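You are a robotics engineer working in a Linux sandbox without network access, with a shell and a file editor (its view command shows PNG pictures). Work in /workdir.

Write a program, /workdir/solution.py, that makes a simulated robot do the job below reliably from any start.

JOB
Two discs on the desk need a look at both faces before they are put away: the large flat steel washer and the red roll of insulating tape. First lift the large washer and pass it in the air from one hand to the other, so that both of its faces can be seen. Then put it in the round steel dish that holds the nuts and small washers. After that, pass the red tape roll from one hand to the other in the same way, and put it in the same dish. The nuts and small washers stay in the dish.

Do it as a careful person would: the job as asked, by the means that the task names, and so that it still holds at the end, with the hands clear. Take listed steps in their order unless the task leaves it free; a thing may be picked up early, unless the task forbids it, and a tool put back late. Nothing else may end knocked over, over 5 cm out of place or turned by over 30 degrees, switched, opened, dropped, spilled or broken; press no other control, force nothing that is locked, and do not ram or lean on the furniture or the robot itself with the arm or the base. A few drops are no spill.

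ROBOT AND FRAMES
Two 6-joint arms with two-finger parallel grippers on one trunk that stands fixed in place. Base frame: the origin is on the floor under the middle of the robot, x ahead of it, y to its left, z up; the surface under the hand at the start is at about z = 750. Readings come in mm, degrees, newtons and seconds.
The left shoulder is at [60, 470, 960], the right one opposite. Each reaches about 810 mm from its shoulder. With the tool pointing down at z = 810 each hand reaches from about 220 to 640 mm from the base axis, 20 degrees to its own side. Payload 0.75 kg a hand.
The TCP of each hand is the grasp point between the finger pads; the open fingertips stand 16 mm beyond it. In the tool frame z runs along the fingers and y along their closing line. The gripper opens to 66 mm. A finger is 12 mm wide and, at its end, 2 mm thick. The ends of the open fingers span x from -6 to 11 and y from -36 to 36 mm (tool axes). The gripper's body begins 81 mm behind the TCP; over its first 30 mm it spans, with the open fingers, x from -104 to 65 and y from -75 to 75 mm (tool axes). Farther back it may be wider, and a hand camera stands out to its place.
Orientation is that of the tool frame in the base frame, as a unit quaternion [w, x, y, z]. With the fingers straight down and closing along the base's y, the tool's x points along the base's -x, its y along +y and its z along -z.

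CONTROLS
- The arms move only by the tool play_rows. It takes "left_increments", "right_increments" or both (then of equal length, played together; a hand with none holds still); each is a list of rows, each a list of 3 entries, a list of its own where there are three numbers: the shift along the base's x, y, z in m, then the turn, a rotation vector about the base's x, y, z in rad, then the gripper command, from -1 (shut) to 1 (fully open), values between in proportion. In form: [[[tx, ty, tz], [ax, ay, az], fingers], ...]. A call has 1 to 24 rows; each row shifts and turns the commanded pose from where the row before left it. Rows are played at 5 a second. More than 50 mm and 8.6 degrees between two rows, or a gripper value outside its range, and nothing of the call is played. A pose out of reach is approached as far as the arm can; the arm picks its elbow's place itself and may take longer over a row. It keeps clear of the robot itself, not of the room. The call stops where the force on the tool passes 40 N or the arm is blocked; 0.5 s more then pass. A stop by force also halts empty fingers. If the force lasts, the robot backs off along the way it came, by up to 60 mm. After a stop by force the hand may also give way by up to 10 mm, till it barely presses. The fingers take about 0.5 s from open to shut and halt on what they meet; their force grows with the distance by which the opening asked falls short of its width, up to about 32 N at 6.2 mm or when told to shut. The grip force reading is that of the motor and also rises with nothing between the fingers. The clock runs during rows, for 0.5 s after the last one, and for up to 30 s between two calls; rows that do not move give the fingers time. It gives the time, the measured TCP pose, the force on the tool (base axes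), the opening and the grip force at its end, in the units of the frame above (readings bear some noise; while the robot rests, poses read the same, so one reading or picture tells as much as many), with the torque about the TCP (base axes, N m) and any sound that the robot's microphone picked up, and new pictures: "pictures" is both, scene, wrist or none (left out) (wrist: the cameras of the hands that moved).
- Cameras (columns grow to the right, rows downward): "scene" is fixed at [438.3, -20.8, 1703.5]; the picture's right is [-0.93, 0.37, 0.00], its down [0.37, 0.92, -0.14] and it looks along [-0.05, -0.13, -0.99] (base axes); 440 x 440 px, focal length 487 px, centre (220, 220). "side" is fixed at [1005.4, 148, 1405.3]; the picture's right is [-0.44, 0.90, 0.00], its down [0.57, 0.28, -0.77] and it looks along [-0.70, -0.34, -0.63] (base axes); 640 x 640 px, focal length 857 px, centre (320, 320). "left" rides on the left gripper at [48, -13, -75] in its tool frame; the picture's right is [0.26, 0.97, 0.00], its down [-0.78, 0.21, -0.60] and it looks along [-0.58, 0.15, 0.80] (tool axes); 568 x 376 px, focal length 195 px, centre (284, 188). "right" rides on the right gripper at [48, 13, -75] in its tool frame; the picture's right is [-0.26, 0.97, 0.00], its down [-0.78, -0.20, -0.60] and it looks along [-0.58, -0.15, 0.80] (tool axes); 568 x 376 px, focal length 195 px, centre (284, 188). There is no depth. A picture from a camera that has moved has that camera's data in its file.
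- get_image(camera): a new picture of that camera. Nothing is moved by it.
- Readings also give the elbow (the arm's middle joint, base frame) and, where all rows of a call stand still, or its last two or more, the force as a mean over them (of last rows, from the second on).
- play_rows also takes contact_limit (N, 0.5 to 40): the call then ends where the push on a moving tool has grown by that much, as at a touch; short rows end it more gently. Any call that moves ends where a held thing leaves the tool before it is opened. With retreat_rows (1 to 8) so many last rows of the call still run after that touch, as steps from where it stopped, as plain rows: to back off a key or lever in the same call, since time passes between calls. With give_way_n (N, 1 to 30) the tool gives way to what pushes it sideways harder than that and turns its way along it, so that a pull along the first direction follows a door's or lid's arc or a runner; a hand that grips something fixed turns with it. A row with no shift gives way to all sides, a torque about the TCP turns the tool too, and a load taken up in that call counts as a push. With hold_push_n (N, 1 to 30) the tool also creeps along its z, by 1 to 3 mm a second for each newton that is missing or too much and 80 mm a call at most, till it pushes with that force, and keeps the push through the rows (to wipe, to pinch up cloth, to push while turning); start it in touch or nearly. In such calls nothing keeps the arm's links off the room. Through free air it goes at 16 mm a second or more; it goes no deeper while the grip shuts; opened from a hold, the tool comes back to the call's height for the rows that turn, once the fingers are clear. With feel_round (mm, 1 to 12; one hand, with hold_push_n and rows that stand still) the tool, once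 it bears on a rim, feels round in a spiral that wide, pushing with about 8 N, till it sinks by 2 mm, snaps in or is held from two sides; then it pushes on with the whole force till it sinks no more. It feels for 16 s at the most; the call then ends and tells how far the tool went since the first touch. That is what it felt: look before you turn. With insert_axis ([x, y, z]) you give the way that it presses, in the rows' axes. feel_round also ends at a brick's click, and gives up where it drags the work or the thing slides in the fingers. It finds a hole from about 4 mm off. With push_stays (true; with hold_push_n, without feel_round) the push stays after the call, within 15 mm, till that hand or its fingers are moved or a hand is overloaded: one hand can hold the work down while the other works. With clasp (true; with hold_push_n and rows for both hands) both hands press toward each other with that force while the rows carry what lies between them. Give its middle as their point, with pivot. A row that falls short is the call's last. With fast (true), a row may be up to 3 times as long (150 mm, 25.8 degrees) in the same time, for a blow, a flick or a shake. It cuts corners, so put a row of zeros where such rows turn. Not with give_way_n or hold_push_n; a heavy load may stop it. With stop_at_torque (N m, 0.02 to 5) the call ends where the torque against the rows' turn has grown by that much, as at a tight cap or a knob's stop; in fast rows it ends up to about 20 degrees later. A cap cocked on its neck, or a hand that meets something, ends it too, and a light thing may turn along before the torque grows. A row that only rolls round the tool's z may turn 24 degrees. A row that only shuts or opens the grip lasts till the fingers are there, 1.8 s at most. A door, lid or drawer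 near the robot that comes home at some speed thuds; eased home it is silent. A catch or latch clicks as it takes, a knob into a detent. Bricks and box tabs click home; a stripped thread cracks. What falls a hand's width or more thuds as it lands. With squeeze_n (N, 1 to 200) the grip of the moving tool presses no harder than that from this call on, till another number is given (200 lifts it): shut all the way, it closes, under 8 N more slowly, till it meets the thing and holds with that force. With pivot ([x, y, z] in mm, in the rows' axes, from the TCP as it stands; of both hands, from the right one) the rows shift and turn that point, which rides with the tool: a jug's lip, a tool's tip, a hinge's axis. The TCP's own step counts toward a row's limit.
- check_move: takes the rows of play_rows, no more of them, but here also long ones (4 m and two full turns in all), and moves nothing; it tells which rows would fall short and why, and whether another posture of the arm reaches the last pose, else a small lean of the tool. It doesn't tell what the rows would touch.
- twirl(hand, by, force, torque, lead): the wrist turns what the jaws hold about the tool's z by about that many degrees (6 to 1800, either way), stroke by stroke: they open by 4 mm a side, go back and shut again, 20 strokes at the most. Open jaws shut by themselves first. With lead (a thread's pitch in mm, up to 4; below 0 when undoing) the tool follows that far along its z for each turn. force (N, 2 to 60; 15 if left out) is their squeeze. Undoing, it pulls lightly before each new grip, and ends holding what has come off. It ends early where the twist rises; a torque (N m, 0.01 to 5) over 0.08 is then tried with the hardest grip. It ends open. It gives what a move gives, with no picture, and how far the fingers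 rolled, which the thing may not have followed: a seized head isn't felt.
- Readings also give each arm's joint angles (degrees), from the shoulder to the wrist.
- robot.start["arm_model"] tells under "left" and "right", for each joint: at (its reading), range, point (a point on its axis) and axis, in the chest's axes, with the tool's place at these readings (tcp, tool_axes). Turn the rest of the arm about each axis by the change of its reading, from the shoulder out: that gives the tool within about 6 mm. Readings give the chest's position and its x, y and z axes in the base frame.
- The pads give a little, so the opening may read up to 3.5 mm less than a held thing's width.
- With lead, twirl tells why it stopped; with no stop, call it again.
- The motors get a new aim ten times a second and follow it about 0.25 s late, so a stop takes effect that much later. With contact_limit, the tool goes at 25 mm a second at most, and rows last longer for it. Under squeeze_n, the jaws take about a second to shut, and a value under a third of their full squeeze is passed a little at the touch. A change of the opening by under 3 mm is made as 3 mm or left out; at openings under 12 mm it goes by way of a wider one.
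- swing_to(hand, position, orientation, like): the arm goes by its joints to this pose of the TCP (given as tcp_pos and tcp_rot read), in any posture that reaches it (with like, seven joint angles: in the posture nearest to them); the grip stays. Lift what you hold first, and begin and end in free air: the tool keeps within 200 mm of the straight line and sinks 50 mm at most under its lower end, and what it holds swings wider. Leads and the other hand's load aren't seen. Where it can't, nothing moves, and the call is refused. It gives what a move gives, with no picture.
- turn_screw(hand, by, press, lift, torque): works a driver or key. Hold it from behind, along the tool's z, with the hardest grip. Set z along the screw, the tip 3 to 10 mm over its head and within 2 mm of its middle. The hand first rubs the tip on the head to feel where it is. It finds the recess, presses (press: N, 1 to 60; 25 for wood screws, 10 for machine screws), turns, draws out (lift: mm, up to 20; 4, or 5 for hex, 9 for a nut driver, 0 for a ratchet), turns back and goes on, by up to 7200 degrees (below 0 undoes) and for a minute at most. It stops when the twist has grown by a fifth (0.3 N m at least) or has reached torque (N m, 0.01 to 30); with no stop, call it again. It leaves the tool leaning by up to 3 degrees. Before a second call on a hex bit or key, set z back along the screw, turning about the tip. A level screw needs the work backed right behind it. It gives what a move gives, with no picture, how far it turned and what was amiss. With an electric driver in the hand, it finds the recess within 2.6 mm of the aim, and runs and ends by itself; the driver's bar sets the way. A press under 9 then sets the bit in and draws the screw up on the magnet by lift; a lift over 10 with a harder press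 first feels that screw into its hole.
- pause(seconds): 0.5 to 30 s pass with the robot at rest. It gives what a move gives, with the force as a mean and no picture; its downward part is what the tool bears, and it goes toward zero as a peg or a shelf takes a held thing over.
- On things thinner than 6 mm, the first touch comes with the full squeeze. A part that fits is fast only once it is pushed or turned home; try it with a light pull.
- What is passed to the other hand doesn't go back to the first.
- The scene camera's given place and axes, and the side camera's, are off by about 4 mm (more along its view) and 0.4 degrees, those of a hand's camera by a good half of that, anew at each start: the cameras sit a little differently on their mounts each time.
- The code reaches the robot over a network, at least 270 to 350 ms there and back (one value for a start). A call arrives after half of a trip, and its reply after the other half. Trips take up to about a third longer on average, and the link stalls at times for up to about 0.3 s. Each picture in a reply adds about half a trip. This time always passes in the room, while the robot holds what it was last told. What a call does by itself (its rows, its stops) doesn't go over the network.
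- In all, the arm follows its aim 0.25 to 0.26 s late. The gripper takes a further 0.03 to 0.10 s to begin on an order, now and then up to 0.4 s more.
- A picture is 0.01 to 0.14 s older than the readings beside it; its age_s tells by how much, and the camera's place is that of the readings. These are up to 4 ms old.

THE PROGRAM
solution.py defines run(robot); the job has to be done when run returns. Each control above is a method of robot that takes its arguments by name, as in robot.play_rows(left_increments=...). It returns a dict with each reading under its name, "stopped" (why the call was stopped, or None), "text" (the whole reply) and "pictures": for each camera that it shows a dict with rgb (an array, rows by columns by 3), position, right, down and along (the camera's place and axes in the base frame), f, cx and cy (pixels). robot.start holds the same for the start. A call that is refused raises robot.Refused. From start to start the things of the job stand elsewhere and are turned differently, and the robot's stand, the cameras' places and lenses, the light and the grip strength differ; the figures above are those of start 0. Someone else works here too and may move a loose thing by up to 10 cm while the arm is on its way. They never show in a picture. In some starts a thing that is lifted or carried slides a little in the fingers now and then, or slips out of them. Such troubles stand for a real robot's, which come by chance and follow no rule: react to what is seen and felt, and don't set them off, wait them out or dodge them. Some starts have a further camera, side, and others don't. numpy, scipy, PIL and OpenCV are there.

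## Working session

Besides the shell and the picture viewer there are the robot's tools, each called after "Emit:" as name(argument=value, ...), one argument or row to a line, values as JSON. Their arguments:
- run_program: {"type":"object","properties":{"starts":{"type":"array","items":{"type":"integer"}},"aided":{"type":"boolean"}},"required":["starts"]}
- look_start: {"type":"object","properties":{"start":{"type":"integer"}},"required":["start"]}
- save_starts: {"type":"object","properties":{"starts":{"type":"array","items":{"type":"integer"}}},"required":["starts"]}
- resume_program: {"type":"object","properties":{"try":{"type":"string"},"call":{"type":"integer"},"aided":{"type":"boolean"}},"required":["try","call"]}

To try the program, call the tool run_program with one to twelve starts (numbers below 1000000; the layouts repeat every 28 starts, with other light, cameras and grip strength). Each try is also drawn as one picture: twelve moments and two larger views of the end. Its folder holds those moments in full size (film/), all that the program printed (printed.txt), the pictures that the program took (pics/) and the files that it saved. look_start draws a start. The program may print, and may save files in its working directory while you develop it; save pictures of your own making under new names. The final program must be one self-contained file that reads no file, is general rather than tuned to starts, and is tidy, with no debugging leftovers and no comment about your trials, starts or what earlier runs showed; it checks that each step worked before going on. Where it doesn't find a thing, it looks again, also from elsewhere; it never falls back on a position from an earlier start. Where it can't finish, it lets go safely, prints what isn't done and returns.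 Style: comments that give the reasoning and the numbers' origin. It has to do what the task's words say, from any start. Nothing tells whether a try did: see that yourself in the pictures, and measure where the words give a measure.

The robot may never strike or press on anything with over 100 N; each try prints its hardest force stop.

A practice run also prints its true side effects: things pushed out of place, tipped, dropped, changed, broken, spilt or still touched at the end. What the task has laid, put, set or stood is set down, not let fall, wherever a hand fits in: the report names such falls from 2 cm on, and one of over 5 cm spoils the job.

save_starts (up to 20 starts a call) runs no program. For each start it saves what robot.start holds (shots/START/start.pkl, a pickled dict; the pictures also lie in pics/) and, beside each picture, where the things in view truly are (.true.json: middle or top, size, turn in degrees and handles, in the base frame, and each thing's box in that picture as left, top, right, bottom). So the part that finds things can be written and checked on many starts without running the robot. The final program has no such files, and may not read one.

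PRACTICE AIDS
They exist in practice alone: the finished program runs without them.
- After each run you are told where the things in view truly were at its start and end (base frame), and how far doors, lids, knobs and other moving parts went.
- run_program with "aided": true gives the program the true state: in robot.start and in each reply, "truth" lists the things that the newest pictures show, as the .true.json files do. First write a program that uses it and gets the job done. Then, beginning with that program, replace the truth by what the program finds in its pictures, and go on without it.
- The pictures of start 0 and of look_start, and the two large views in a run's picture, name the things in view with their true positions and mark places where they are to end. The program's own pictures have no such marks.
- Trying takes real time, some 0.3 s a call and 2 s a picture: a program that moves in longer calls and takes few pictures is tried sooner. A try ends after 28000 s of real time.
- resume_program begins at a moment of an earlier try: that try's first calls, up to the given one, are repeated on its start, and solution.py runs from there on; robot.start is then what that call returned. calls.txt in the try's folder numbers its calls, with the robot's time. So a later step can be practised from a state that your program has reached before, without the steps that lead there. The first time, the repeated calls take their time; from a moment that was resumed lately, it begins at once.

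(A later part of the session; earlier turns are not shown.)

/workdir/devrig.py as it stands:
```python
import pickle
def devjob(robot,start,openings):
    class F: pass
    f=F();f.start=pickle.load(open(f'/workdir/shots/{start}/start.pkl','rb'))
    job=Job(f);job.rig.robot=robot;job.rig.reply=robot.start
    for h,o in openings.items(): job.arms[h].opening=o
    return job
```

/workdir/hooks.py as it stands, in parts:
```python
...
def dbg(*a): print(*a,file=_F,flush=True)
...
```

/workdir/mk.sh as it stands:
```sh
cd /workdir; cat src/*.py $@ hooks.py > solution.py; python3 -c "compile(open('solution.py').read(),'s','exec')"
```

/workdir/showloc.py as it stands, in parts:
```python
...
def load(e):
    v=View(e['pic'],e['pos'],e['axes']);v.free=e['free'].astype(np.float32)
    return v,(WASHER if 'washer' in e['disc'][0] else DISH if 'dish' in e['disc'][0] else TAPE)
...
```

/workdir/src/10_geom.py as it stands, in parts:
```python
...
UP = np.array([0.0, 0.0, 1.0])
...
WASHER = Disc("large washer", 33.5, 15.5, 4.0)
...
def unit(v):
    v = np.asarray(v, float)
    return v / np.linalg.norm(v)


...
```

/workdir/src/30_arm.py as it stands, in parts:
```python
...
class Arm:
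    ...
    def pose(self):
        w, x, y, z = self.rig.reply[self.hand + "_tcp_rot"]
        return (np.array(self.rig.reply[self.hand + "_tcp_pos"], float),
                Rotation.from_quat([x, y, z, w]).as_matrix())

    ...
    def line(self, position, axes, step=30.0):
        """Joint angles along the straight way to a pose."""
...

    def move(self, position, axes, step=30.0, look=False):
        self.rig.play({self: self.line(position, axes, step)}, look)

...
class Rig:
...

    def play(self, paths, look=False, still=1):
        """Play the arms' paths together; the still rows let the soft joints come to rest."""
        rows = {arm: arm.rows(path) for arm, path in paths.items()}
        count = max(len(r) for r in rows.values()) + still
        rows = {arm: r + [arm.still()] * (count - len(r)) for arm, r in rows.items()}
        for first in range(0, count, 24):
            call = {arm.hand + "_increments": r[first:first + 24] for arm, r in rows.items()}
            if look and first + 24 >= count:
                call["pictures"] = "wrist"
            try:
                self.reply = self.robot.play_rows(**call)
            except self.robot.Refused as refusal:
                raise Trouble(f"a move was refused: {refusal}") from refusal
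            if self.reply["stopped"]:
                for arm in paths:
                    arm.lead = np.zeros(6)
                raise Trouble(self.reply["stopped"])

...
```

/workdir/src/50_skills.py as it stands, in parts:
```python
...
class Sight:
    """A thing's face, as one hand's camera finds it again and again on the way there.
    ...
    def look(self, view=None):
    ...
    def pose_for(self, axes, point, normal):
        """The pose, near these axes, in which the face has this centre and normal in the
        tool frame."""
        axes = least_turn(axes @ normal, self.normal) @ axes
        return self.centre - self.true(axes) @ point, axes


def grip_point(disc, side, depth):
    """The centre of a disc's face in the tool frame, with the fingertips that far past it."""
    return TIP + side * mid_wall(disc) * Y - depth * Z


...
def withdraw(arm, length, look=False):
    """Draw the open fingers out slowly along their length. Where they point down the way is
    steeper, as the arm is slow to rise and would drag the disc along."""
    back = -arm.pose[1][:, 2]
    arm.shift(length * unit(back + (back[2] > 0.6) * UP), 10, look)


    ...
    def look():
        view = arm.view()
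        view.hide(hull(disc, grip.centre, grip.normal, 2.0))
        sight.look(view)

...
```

```bash
cd /workdir && ls runs && head -60 runs/008_start2/dbg.txt | cut -c1-200 && head -30 runs/008_start2/calls.txt | cut -c1-160 && python3 -c "
import pickle
s=pickle.load(open('shots/0/start.pkl','rb'))
for h in ('left','right'): print([ (j['range']) for j in s['arm_model'][h]['joints']] if 'joints' in s['arm_model'][h] else s['arm_model'][h])"; cat lay.py
```

```text
003_start9
004_start3
004_start9
005_start17
006_start17
007_start17
008_start0
008_start2
008_start5
008_start7
009_start0
010_start0
011_start0
== fetch large washer t0
  search e roll 440 [300.  16. 769.] 0.172
  search washer 440 [286. 206. 754.] 0.149
  search l dish 440 [528. 166. 792.] 0.161
  plan best_way left yaw 29 side 1 cost 0 [362.5  65.5 754. ]
  tr l t10 [300.8 186.2 911. ] err [ 0.2  0.2 -5.1] [1.5 0.  0. ] F [-7  9  0] w 35.0 q [ 50  10 108  -1  64  79] tilt 2
  loc 0 washer guess [  5.6  20.8 152.4] [-0.7  1.4] fit [ -4.   22.8 155.3] [4.3 0. ] 1.0 144
    at [283.4 202.8 750.7] [-3.7 -3.6]
  mo l t12 [298.2 183.  806.7] err [-2.2  4.3  0.1] [ 0.2  0.4 -0. ] F [ 3 -2  6] w 35.0 q [ 53  21 115  -7  46  86] tilt 5
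  loc 1 washer guess [ 3.4 19.3 56.3] [0.3 0.4] fit [ 4.5 18.6 55. ] [-0.4  0.5] 0.9 121
    at [283.  201.9 751.9] [-3.5 -3.4]
  mo l t14 [297.8 182.  778.9] err [ 0.6 -1.3 -1.8] [-0.2 -0.1  0.2] F [-6  9  5] w 35.0 q [ 53  25 114  -7  41  87] tilt 5
  loc 2 washer guess [ 3.3 26.1 25.1] [ 0.  -0.2] fit [ 3.4 27.  24.7] [-0.6  1.2] 0.95 105
    at [282.5 202.9 752.6] [-3.5 -2.6]
  mo l t16 [297.3 183.1 756.6] err [-0.9  0.5  8.2] [ 0.2 -0.5  0.3] F [-2  3 30] w 33.8 q [ 53  27 116  -8  38  88] tilt 5
  loc 3 washer guess [ 3.  23.7 12.2] [-0.5 -0.1] fit [ 3.1 23.3 11.6] [-1.   0.6] 0.93 100
    at [282.5 202.6 753.3] [-3.5 -2.2]
  mo l t17 [334.7 113.3 764.8] err [-35.6  66.9   0.4] [ 0.7  0.9 -0.8] F [ 5 -6  6] w 34.6 q [ 53  28 114  -7  40  87] tilt 5
!! TROUBLE stopped in row 3 (left hand): the force on the tool passed its limit at 40 N (the readings are from after the stop); the commanded pose is now the measured one | 
== back_off t17
  mo l t20 [297.5 178.4 825.1] err [-0.3  0.  -2.7] [-0.2 -0.2  0.1] F [  0   1 -10] w 35.0 q [ 53  19 113  -6  49  85] tilt 5
  mo l t22 [297.2 178.4 911. ] err [-0.7  0.2  1.9] [0. 0. 0.] F [  0  -2 -10] w 35.0 q [ 53  10 107  -5  64  84] tilt 5
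  mo r t24 [ 327.8 -539.2 1089.5] err [ 3.  -0.2 -1.7] [0.2 0.8 0.1] F [-10   2  -9] w 66.1 q [-15 -14 100   1  95 -16] tilt 2
== fetch large washer t28
  search e roll 440 [300.  16. 769.] 0.174
  search washer 440 [286. 206. 754.] 0.148
  search l dish 440 [528. 166. 792.] 0.16
  plan best_way left yaw 29 side 1 cost 0 [362.5  65.5 754. ]
  tr l t34 [300.8 186.2 911. ] err [-0.2  4.8 -3. ] [ 1.5 -0.2 -0.4] F [-7  9  0] w 35.0 q [ 50   9 109  -1  63  78] tilt 1
  loc 4 washer guess [  8.2  16.9 154.3] [-0.9  1.2] fit [ -1.1  18.8 156.9] [4.6 0.2] 1.0 144
    at [281.5 202.8 751.6] [-4.3 -3.4]
  mo l t36 [296.3 182.9 807.6] err [-1.8  2.6 -1.5] [ 0.3  0.2 -0. ] F [ 2 -3  6] w 35.0 q [ 54  21 115  -8  45  88] tilt 6
  loc 5 washer guess [ 3.2 21.  54.7] [0.  0.4] fit [ 2.9 19.5 53.9] [-1.7  1.3] 0.94 123
    at [282.9 202.3 752.4] [-3.8 -2.6]
  mo l t38 [297.7 182.5 779.4] err [-2.  0.  2.] [0.  0.2 0.3] F [ 1 -4  5] w 35.0 q [ 53  24 116  -7  40  87] tilt 4
  loc 6 washer guess [ 1.5 23.4 29. ] [0.2 0.2] fit [ 2.  23.9 28.3] [-0.8 -0.6] 0.93 105
    at [282.6 202.4 753. ] [-3.2 -2.7]
  mo l t40 [297.4 182.6 757. ] err [-0.6 -1.2  7.5] [-0.1 -0.4 -0.1] F [-18  19  28] w 33.1 q [ 53  27 115  -7  38  87] tilt 4
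  loc 7 washer guess [ 2.5 25.3 11.4] [-0.3 -0.2] fit [ 2.  25.5 12. ] [-0.4 -0.1] 0.92 96
    at [283.  202.8 752.4] [-3.2 -2.7]
  mo l t42 [335.1 111.1 764.5] err [-37.4  70.3   0.4] [ 0.8  1.1 -0.8] F [-2  2 13] w 33.4 q [ 53  28 114  -6  40  85] tilt 4
!! TROUBLE stopped in row 2 (left hand): the force on the tool passed its limit at 41 N (the readings are from after the stop); the commanded pose is now the measured one | 
== back_off t42
  mo l t44 [296.4 179.6 824.9] err [ 0.6 -1.1 -2. ] [-0.6 -0.5  0.4] F [  1   1 -10] w 35.0 q [ 53  19 113  -6  48  85] tilt 4
  mo l t46 [297.  178.5 911. ] err [-0.2 -2.6  2.7] [ 0.  -0.1 -0.1] F [ 1  0 -9] w 35.0 q [ 53  10 106  -5  64  84] tilt 4
  mo r t48 [ 326.1 -539.7 1078.7] err [ 1.7 -2.9 -0.2] [0.1 0.2 0. ] F [-4  2 -7] w 66.1 q [-15 -15 103   0  93 -15] tilt 0
== fetch large washer t52
  search e roll 440 [300.  16. 769.] 0.174
  search washer 440 [286. 206. 754.] 0.148
  search l dish 440 [528. 166. 792.] 0.16
  plan best_way left yaw 29 side 1 cost 0 [362.5  65.5 754. ]
  tr l t58 [300.8 186.2 911. ] err [-0.6  2.9 -2.8] [ 1.7  0.2 -0.2] F [-7 10  0] w 35.0 q [ 50  10 108  -1  64  79] tilt 2
  loc 8 washer guess [  6.2  17.3 154.7] [-0.6  1.6] fit [ -3.4  19.3 157.2] [3.7 0. ] 1.0 144
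    at [284.9 202.9 751.2] [-3.1 -3.5]
  mo l t60 [299.7 183.1 807.2] err [-1.   2.2 -1.8] [ 0.2  0.2 -0.2] F [ 1 -2  7] w 35.0 q [ 52  21 114  -6  46  85] tilt 5
  loc 9 washer guess [ 3.7 21.8 54.4] [0.  0.3] fit [ 5.6 21.6 52.9] [-0.9  0.8] 0.92 122
    at [283.6 202.2 752.7] [-2.8 -3. ]
  mo l t62 [298.4 182.4 779.7] err [-1.7 -0.1 -0.5] [ 0.2 -0.1  0.1] F [ 2 -1  6] w 35.0 q [ 53  25 115  -6  41  86] tilt 4
  loc 10 washer guess [ 2.  23.7 26.6] [-0.2  0.1] fit [ 2.7 24.1 26.3] [-0.6  0.1] 0.94 105
    at [283.  202.3 752.9] [-2.7 -2.9]
1 4.2 s play_rows
2 4.6 s get_image
3 10.3 s play_rows
4 12.3 s play_rows
5 14.1 s play_rows
6 16.0 s play_rows
7 17.4 s play_rows
8 19.9 s play_rows
9 21.6 s play_rows
10 23.9 s play_rows
11 28.0 s play_rows
12 28.4 s get_image
13 34.1 s play_rows
14 36.1 s play_rows
15 38.0 s play_rows
16 40.1 s play_rows
17 41.5 s play_rows
18 44.1 s play_rows
19 45.8 s play_rows
20 48.4 s play_rows
21 52.4 s play_rows
22 52.8 s get_image
23 58.4 s play_rows
24 60.4 s play_rows
25 62.4 s play_rows
26 64.2 s play_rows
27 65.8 s play_rows
28 68.5 s play_rows
29 70.2 s play_rows
30 72.5 s play_rows
{'at': [62.51, 30.96, 0.0, 47.16, 0.16, 102.71, 62.36], 'range': [[-175.0, 175.0], [-104.0, 70.0], [0.0, 0.0], [2.0, 178.0], [-175.0, 175.0], [-105.0, 126.0], [-175.0, 175.0]], 'point': [[60.0, 470.0, -48.0], [60.0, 470.0, 0.0], [60.0, 470.0, 0.0], [154.8, 287.8, 226.6], [245.2, 114.2, 267.8], [290.3, 27.4, 288.3], [289.4, 28.6, 183.6]], 'axis': [[0.0, 0.0, -1.0], [0.8871, 0.4616, 0.0], [0.0, 0.0, 0.0], [0.8871, 0.4616, 0.0], [-0.4517, 0.8681, -0.2058], [0.8873, 0.4611, -0.0028], [0.0092, -0.0116, 0.9999]], 'slides': [False, False, False, False, False, False, False], 'tcp': [288.6, 29.7, 88.6], 'tool_axes': [[-1.0, 0.0023, 0.0084], [0.0024, 0.9999, 0.0116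], [-0.0084, 0.0116, -0.9999]]}
{'at': [39.9, 4.66, 0.0, 82.3, -0.05, 93.66, 39.83], 'range': [[-175.0, 175.0], [-104.0, 70.0], [0.0, 0.0], [2.0, 178.0], [-175.0, 175.0], [-105.0, 126.0], [-175.0, 175.0]], 'point': [[60.0, -470.0, -48.1], [60.0, -470.0, 0.0], [60.0, -470.0, 0.0], [124.2, -416.3, 294.2], [277.5, -288.2, 304.8], [354.1, -224.1, 310.1], [353.3, -224.9, 205.3]], 'axis': [[0.0, 0.0, 1.0], [-0.6415, 0.7671, 0.0], [0.0, 0.0, 0.0], [-0.6415, 0.7671, 0.0], [0.7661, 0.6406, 0.053], [-0.6414, 0.7672, -0.0009], [-0.0077, -0.0076, -0.9999]], 'slides': [False, False, False, False, False, False, False], 'tcp': [352.6, -225.6, 110.3], 'tool_axes': [[-1.0, -0.0004, 0.0069], [-0.0004, 1.0, -0.0076], [-0.0069, -0.0076, -0.9999]]}
import json,glob,numpy as np
def truth(s):
    T={}
    for f in glob.glob(f'/workdir/shots/{s}/pics/*.true.json'):
        for t in json.load(open(f))['things']:
            if t['name'] not in('nut','washer'): T[t['name']]=np.array(t['centre'])
    return T
if __name__=='__main__':
    L=np.array([60,470]);R=np.array([60,-470])
    for s in range(28):
        T=truth(s);o=f'{s:2d}'
        for k in('large steel washer','insulating tape','steel parts dish'):
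            c=T.get(k,np.zeros(3))[:2];o+=f' | {k[-6:]} {c[0]:4.0f},{c[1]:5.0f} L{np.linalg.norm(c-L):4.0f} R{np.linalg.norm(c-R):4.0f}'
        print(o,'| gel',T.get('hand gel bottle',np.zeros(3))[:2],[k for k in T if k not in('large steel washer','insulating tape','steel parts dish','hand gel bottle','gel bottle cap','blue press top')])
```

```bash
cd /workdir && python3 - <<'E'
import re
s=open('src/30_arm.py').read()
s=s.replace('''    def play(self, paths, look=False, still=1):''','''    def play(self, paths, look=False, still=1, **options):''')
s=s.replace("self.robot.play_rows(**call)","self.robot.play_rows(**call, **options)")
s=s.replace('''    def move(self, position, axes, step=30.0, look=False):
        self.rig.play({self: self.line(position, axes, step)}, look)''','''    def move(self, position, axes, step=30.0, look=False, **options):
        self.rig.play({self: self.line(position, axes, step)}, look, **options)''')
open('src/30_arm.py','w').write(s)
E
cat > e2.py <<'E'
def run(robot):
    job=devjob(robot,2,{'left':35});L=job.arms['left']
    s=Sight(L,WASHER,[282.5,202.9,752.6]);s.normal=unit([np.radians(-3.5),np.radians(-2.6),1]);s.seen=True
    try:
      s.look()
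      A=L.pose[1]
      L.move(*s.pose_for(A,grip_point(WASHER,1,2),A.T@UP),8,look=True);s.look()
      for k in range(2):
        job.rig.play({L:[]},True,still=5,hold_push_n=2);dbg(job.rig.reply['text'][:600]);s.look()
      for k in range(3):
        step=-50*A[:,1]*[1,1,0]
        L.move(L.pose[0]+step,L.pose[1],12,look=True,hold_push_n=1);dbg(job.rig.reply['text'][:200]);s.centre=s.centre+step;s.look()
      withdraw(L,35,True)
    except Trouble as e: dbg(e)
E
bash mk.sh devrig.py e2.py
```

```text
(no output)
```

Emit:
resume_program(
  try="008_start2",
  call=5,
)

```text
start 2: the program ran to its end; ended at 29 s after 7 calls; force stops 0; side effects: big washer was dragged, not carried; picture: runs/012_start2/film.png
truly, at the start (base frame, mm): large steel washer middle [281.0, 205.0, 752.0], turned -74.0 degrees; steel parts dish middle [520.0, 166.0, 771.0], turned -90.0 degrees; insulating tape middle [295.0, 16.0, 759.0], turned -78.0 degrees; blue press top middle [381.0, -126.0, 850.0], turned to 0.0 degrees (shut 0.0, open 20.0); gel bottle cap middle [381.0, -126.0, 836.0], turned 154.0 degrees; hand gel bottle middle [381.0, -126.0, 794.0], turned 154.0 degrees; washer middle [498.0, 150.0, 765.0], turned -90.0 degrees; nut middle [538.0, 140.0, 768.0], turned -90.0 degrees; washer middle [498.0, 186.0, 765.0], turned -90.0 degrees; nut middle [550.0, 166.0, 768.0], turned -50.0 degrees; nut middle [540.0, 191.0, 768.0], turned -80.0 degrees; rechargeable battery middle [537.0, 429.0, 778.0], turned 95.0 degrees; rechargeable battery middle [537.0, 465.0, 778.0], turned 58.0 degrees; rechargeable battery middle [573.0, 429.0, 778.0], turned -16.0 degrees; rechargeable battery middle [573.0, 465.0, 778.0], turned -53.0 degrees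; battery rack middle [555.0, 465.0, 761.0], turned -90.0 degrees
truly, at the end (base frame, mm): large steel washer middle [349.0, 81.0, 752.0], turned -62.0 degrees; steel parts dish middle [520.0, 166.0, 771.0], turned -90.0 degrees; insulating tape middle [295.0, 16.0, 759.0], turned -78.0 degrees; washer middle [498.0, 150.0, 765.0], turned -90.0 degrees; hand gel bottle middle [381.0, -126.0, 794.0], turned 154.0 degrees; gel bottle cap middle [381.0, -126.0, 836.0], turned 154.0 degrees; blue press top middle [381.0, -126.0, 850.0], turned to 0.0 degrees (shut 0.0, open 20.0); washer middle [498.0, 186.0, 765.0], turned -90.0 degrees; nut middle [538.0, 140.0, 768.0], turned -90.0 degrees; nut middle [550.0, 166.0, 768.0], turned -50.0 degrees; nut middle [540.0, 191.0, 768.0], turned -80.0 degrees; parts scale tare button middle [344.0, -660.0, 769.0], slid to -0.0 (shut 0.0, open 2.0); parts scale middle [430.0, -605.0, 759.0], turned -90.0 degrees; motor test rig lid middle [511.0, -800.0, 807.0], turned to -0.0 degrees (shut 0.0, open 125.0); rechargeable battery middle [537.0, 429.0, 778.0], turned 95.0 degrees; monitor lead plug middle [652.0, -491.0, 758.0], turned 0.0 degrees
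truly, parts that move: blue press top turns from 0 (shut) to 20 (open) degrees: 0 at the start, 0 to 0 on the way, 0 at the end; parts scale tare button slides from 0 (shut) to 2 (open) mm: -0 at the start, -0 to -0 on the way, -0 at the end; test button slides from 0 (shut) to 2 (open) mm: -0 at the start, -0 to -0 on the way, -0 at the end; motor test rig lid turns from 0 (shut) to 125 (open) degrees: -0 at the start, -0 to -0 on the way, -0 at the end
```

```bash
cd /workdir && cat runs/$(ls runs | tail -1)/dbg.txt | cut -c1-220
```

```text
  loc 0 washer guess [ 3.6 27.  24.6] [-0.3  0.5] fit [ 3.4 26.9 24.7] [-1.  1.] 0.94 103
    at [282.8 203.1 752.6] [-3.3 -2.2]
  mo l t16 [296.8 182.5 766.4] err [-0.2 -1.5 -0.1] [ 0.2 -0.3 -0.3] F [ 1  0 16] w 34.2 q [ 56  27 115 -14  39  95] tilt 9
  loc 1 washer guess [ 2.9 25.7 14. ] [-5.   1.1] fit [ 2.6 24.5 13.8] [-4.9  1.1] 0.9 97
    at [283.6 202.1 752.8] [-3.4 -2.2]
time_s: 17.9
left_tcp_pos: [296.3, 181.4, 766.4]
left_tcp_rot: [0.074, -0.245, 0.966, 0.032]
left_force: [2.6, 0.7, 4.4]
left_mean force: [2.46, 0.22, 7.41]
left_wrist_torque: [-0.5, -0.17, -0.02]
left_grip_width: 35.3
left_gripper_force: 0.2
left_joint angles: [55.6, 27.0, 0.0, 115.1, -14.5, 39.3, 95.3]
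left_elbow: [167.1, 314.1, 1200.1]
right_tcp_pos: [327.8, -538.3, 1029.2]
right_tcp_rot: [0.0, -0.001, 1.0, 0.013]
right_force: [5.9, -1.2, 1.7]
right_mean force: [6.79, -1.21, 0.94]
right_wrist_torque: [-0.03, 0.24, -0.03]
right_grip_width: 66.1
right_gripper_force: 0.0
right_joint angles: [-
  loc 2 washer guess [ 2.6 24.  13.9] [-5.1  1.2] fit [ 2.9 23.8 13.4] [-5.3  1.3] 0.92 99
    at [283.3 201.8 753.3] [-3.3 -2.1]
time_s: 19.9
left_tcp_pos: [296.4, 181.3, 766.4]
left_tcp_rot: [0.074, -0.245, 0.966, 0.032]
left_force: [0.9, 1.8, 8.8]
left_mean force: [0.91, 1.51, 8.83]
left_wrist_torque: [-0.19, -0.01, 0.05]
left_grip_width: 35.0
left_gripper_force: 0.0
left_joint angles: [55.6, 27.0, 0.0, 115.1, -14.5, 39.3, 95.3]
left_elbow: [167.1, 314.1, 1200.1]
right_tcp_pos: [327.8, -538.3, 1029.3]
right_tcp_rot: [0.001, -0.001, 1.0, 0.013]
right_force: [5.9, -1.1, 0.6]
right_mean force: [6.22, -1.34, 1.04]
right_wrist_torque: [-0.05, 0.15, -0.03]
right_grip_width: 66.1
right_gripper_force: 0.1
right_joint angles: 
  loc 3 washer guess [ 3.  24.  13.4] [-5.2  1.2] fit [ 2.9 23.8 13.3] [-5.6  1.4] 0.9 98
    at [283.4 201.7 753.4] [-3.2 -1.9]
  mo l t22 [320.5 137.5 766.4] err [-2.  -0.7  2.3] [-0.1  0.4  0.1] F [-7 13  5] w 35.0 q [ 56  33 103 -12  46  94] tilt 9
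time_s: 22.2
left_tcp_pos: [318.5, 136.8, 768.7]
left_tcp_rot: [0.07, -0.246, 0.966, 0.032]
left_force: [-7.0, 12.8, 5.0]
left_wrist_torque: [-0.28, -0.21, -0.09]
left_grip_width: 35.0
left_gripper_fo
  loc 4 washer guess [ 0.9 23.4 15.9] [-5.   1.5] fit [ 5.5 33.  15.8] [-5.   2.2] 0.86 80
    at [298.8 164.3 753.6] [-3.4 -1.5]
  mo l t24 [342.6  93.  768.7] err [ 0.9  1.1 -0.6] [ 0.3 -0.2  0.3] F [-9 15  8] w 35.3 q [ 57  40  88 -11  53  92] tilt 9
time_s: 24.5
left_tcp_pos: [343.5, 94.1, 768.1]
left_tcp_rot: [0.072, -0.248, 0.965, 0.034]
left_force: [-8.6, 15.4, 8.4]
left_wrist_torque: [-0.22, -0.16, -0.08]
left_grip_width: 35.3
left_gripper_fo
  loc 5 washer guess [ 6.8 32.5 15.1] [-5.3  2. ] fit [ 5.3 33.2 16. ] [-4.7  2.2] 0.89 82
    at [323.8 121.8 753. ] [-3.7 -1.6]
  mo l t27 [367.6  50.3 768.1] err [ 0.2  0.8 -2.4] [ 0.2  0.2 -0. ] F [-10  18   4] w 35.0 q [ 57  49  72 -10  62  91] tilt 9
time_s: 26.8
left_tcp_pos: [367.8, 51.1, 765.7]
left_tcp_rot: [0.071, -0.248, 0.966, 0.036]
left_force: [-10.1, 18.1, 4.1]
left_wrist_torque: [-0.22, -0.14, -0.1]
left_grip_width: 35.0
left_gripper_fo
  loc 6 washer guess [ 5.7 32.6 13.6] [-4.9  2.4] fit [ 3.3 32.2 13.8] [-4.1  2.7] 0.88 77
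    at [350.1  78.8 753.1] [-4.1 -1.6]
  mo l t29 [365.7  49.3 800.6] err [ 0.4 -1.  -4.8] [ 0.1  0.1 -0.2] F [ 3 -4 -8] w 35.0 q [ 57  46  71 -10  66  90] tilt 9
real 39
```

```bash
cd /workdir && ls runs/008_start7 runs/012_start2; cat runs/008_start7/printed.txt | head -30; grep -n "==\|TROUBLE" runs/008_start7/dbg.txt | cut -c1-160 | head -40; python3 lay.py | cut -c1-175
```

```text
runs/008_start7:
calls.txt
dbg.txt
film
film.png
loc.pkl
pics
printed.txt
solution.py

runs/012_start2:
calls.txt
dbg.txt
film
film.png
loc.pkl
pics
printed.txt
solution.py
large washer: stopped in row 6 (left hand): the force on the tool passed its limit at 40 N (the readings are from after the stop); the commanded pose is now the measured one
large washer: stopped in row 4 (left hand): the force on the tool passed its limit at 42 N (the readings are from after the stop); the commanded pose is now the measured one
large washer: stopped in row 4 (left hand): the force on the tool passed its limit at 40 N (the readings are from after the stop); the commanded pose is now the measured one
large washer: stopped in row 5 (left hand): the force on the tool passed its limit at 40 N (the readings are from after the stop); the commanded pose is now the measured one
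large washer: stopped in row 5 (left hand): the force on the tool passed its limit at 40 N (the readings are from after the stop); the commanded pose is now the measured one
large washer: stopped in row 4 (left hand): the force on the tool passed its limit at 40 N (the readings are from after the stop); the commanded pose is now the measured one
large washer: stopped in row 4 (right hand): the force on the tool passed its limit at 40 N (the readings are from after the stop); the commanded pose is now the measured one
large washer: stopped in row 4 (right hand): the force on the tool passed its limit at 40 N (the readings are from after the stop); the commanded pose is now the measured one
large washer: stopped in row 4 (right hand): the force on the tool passed its limit at 40 N (the readings are from after the stop); the commanded pose is now the measured one
not done large washer
1:== fetch large washer t0
19:!! TROUBLE stopped in row 6 (left hand): the force on the tool passed its limit at 40 N (the readings are from after the stop); the commanded pose is now the
20:== back_off t17
24:== fetch large washer t27
42:!! TROUBLE stopped in row 4 (left hand): the force on the tool passed its limit at 42 N (the readings are from after the stop); the commanded pose is now the
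43:== back_off t40
47:== fetch large washer t49
62:!! TROUBLE stopped in row 4 (left hand): the force on the tool passed its limit at 40 N (the readings are from after the stop); the commanded pose is now the
63:== back_off t61
67:== fetch large washer t70
85:!! TROUBLE stopped in row 5 (left hand): the force on the tool passed its limit at 40 N (the readings are from after the stop); the commanded pose is now the
86:== back_off t83
90:== fetch large washer t93
108:!! TROUBLE stopped in row 5 (left hand): the force on the tool passed its limit at 40 N (the readings are from after the stop); the commanded pose is now th
109:== back_off t106
113:== fetch large washer t115
132:!! TROUBLE stopped in row 4 (left hand): the force on the tool passed its limit at 40 N (the readings are from after the stop); the commanded pose is now th
133:== back_off t129
137:== fetch large washer t138
169:== fetch large washer t164
185:!! TROUBLE stopped in row 4 (right hand): the force on the tool passed its limit at 40 N (the readings are from after the stop); the commanded pose is now t
186:== back_off t182
190:== fetch large washer t194
206:!! TROUBLE stopped in row 4 (right hand): the force on the tool passed its limit at 40 N (the readings are from after the stop); the commanded pose is now t
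207:== back_off t208
211:== fetch large washer t219
227:!! TROUBLE stopped in row 4 (right hand): the force on the tool passed its limit at 40 N (the readings are from after the stop); the commanded pose is now t
228:== back_off t233
232:== fetch large washer t245
253:== pass_on large washer t265
 0 | washer  432,  -24 L 618 R 581 | g tape  436, -219 L 785 R 452 | s dish  611, -138 L 821 R 643 | gel [ 431. -447.] []
 1 | washer  314,   50 L 491 R 579 | g tape  378, -255 L 792 R 384 | s dish  454,  -50 L 652 R 576 | gel [ 315. -343.] ['rechargeable battery']
 2 | washer  281,  205 L 345 R 710 | g tape  295,   16 L 511 R 540 | s dish  520,  166 L 551 R 785 | gel [ 381. -126.] ['rechargeable battery', 'battery rack']
 3 | washer  342,   10 L 540 R 557 | g tape  392, -185 L 734 R 438 | s dish  574,  -69 L 745 R 652 | gel [ 369. -293.] []
 4 | washer  458,   43 L 584 R 649 | g tape  474, -173 L 765 R 510 | s dish  657,  -91 L 819 R 707 | gel [ 431. -387.] []
 5 | washer  429,   79 L 538 R 661 | g tape  346,  -63 L 605 R 497 | s dish  603,   17 L 707 R 729 | gel [ 431. -258.] ['rechargeable battery']
 6 | washer  468,  169 L 507 R 758 | g tape  330,  -92 L 623 R 465 | s dish  577,  -64 L 743 R 657 | gel [ 400. -343.] []
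 7 | washer  422,  310 L 396 R 860 | g tape  387,   75 L 513 R 636 | s dish  554,  108 L 612 R 760 | gel [ 381. -161.] ['rechargeable battery']
 8 | washer  409,   93 L 514 R 662 | g tape  398,  -92 L 656 R 507 | s dish  626,  -42 L 763 R 710 | gel [0. 0.] []
 9 | washer  378,   43 L 532 R 604 | g tape  412, -177 L 737 R 458 | s dish  618,  -35 L 753 R 708 | gel [ 481. -289.] ['rechargeable battery']
10 | washer  523,  242 L 516 R 849 | g tape  442,  -21 L 622 R 590 | s dish  597,   36 L 690 R 738 | gel [ 431. -203.] ['rechargeable battery', 'battery rack']
11 | washer  447,   48 L 573 R 647 | g tape  488, -101 L 714 R 565 | s dish  632,  -62 L 781 R 703 | gel [ 431. -309.] []
12 | washer  279,  175 L 367 R 681 | g tape  332,  -35 L 574 R 513 | s dish  520,   29 L 637 R 679 | gel [ 336. -243.] ['small usb plug']
13 | washer  447,   22 L 592 R 626 | g tape  445, -267 L 832 R 435 | s dish  618,  -70 L 777 R 687 | gel [ 481. -385.] []
14 | washer  481,  218 L 491 R 807 | g tape  435,  -80 L 666 R 541 | s dish  601,   58 L 680 R 756 | gel [ 503. -293.] []
15 | washer  402,  -12 L 591 R 572 | g tape  353, -325 L 847 R 327 | s dish  570, -156 L 807 R 599 | gel [ 431. -449.] ['parts scale']
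16 | washer  372,   -6 L 569 R 559 | g tape  452, -168 L 749 R 495 | s dish  564,  -29 L 709 R 670 | gel [ 381. -312.] ['battery rack']
17 | washer  447,  129 L 516 R 713 | g tape  316, -128 L 650 R 427 | s dish  532,  -50 L 702 R 632 | gel [ 381. -296.] ['rechargeable battery', 'battery rack']
18 | washer  413,  160 L 470 R 722 | g tape  404, -142 L 702 R 475 | s dish  560,  -33 L 709 R 664 | gel [ 381. -276.] ['rechargeable battery', 'battery rack']
19 | washer  374,  103 L 483 R 653 | g tape  466, -191 L 776 R 493 | s dish  536,    0 L 669 R 669 | gel [ 397. -293.] []
20 | washer  322,  129 L 430 R 654 | g tape  482, -119 L 725 R 549 | s dish  520,   75 L 606 R 713 | gel [ 381. -217.] ['rechargeable battery', 'battery rack']
21 | washer  430,   10 L 590 R 606 | g tape  407,  -98 L 666 R 509 | s dish  635,  -55 L 779 R 709 | gel [ 481. -268.] ['rechargeable battery']
22 | washer  409,  200 L 441 R 755 | g tape  431, -117 L 694 R 512 | s dish  620,   90 L 677 R 792 | gel [ 481. -203.] []
23 | washer  318,  100 L 451 R 626 | g tape  269, -174 L 677 R 362 | s dish  512,  -20 L 667 R 638 | gel [ 272. -343.] ['rechargeable battery', 'battery rack']
24 | washer  380,  312 L 357 R 845 | g tape  334,   47 L 504 R 585 | s dish  570,  108 L 625 R 771 | gel [ 431. -184.] ['rechargeable battery', 'battery rack']
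25 | washer  408,  175 L 456 R 733 | g tape  392,  -42 L 610 R 542 | s dish  586,   58 L 668 R 745 | gel [ 381. -213.] ['rechargeable battery', 'battery rack']
26 | washer  267,   82 L 440 R 590 | g tape  359, -142 L 681 R 444 | s dish  527,   26 L 644 R 681 | gel [ 331. -226.] ['rechargeable battery', 'battery rack']
27 | washer  359,  193 L 408 R 727 | g tape  379,  -74 L 631 R 509 | s dish  565,   70 L 644 R 739 | gel [ 380. -293.] []
```

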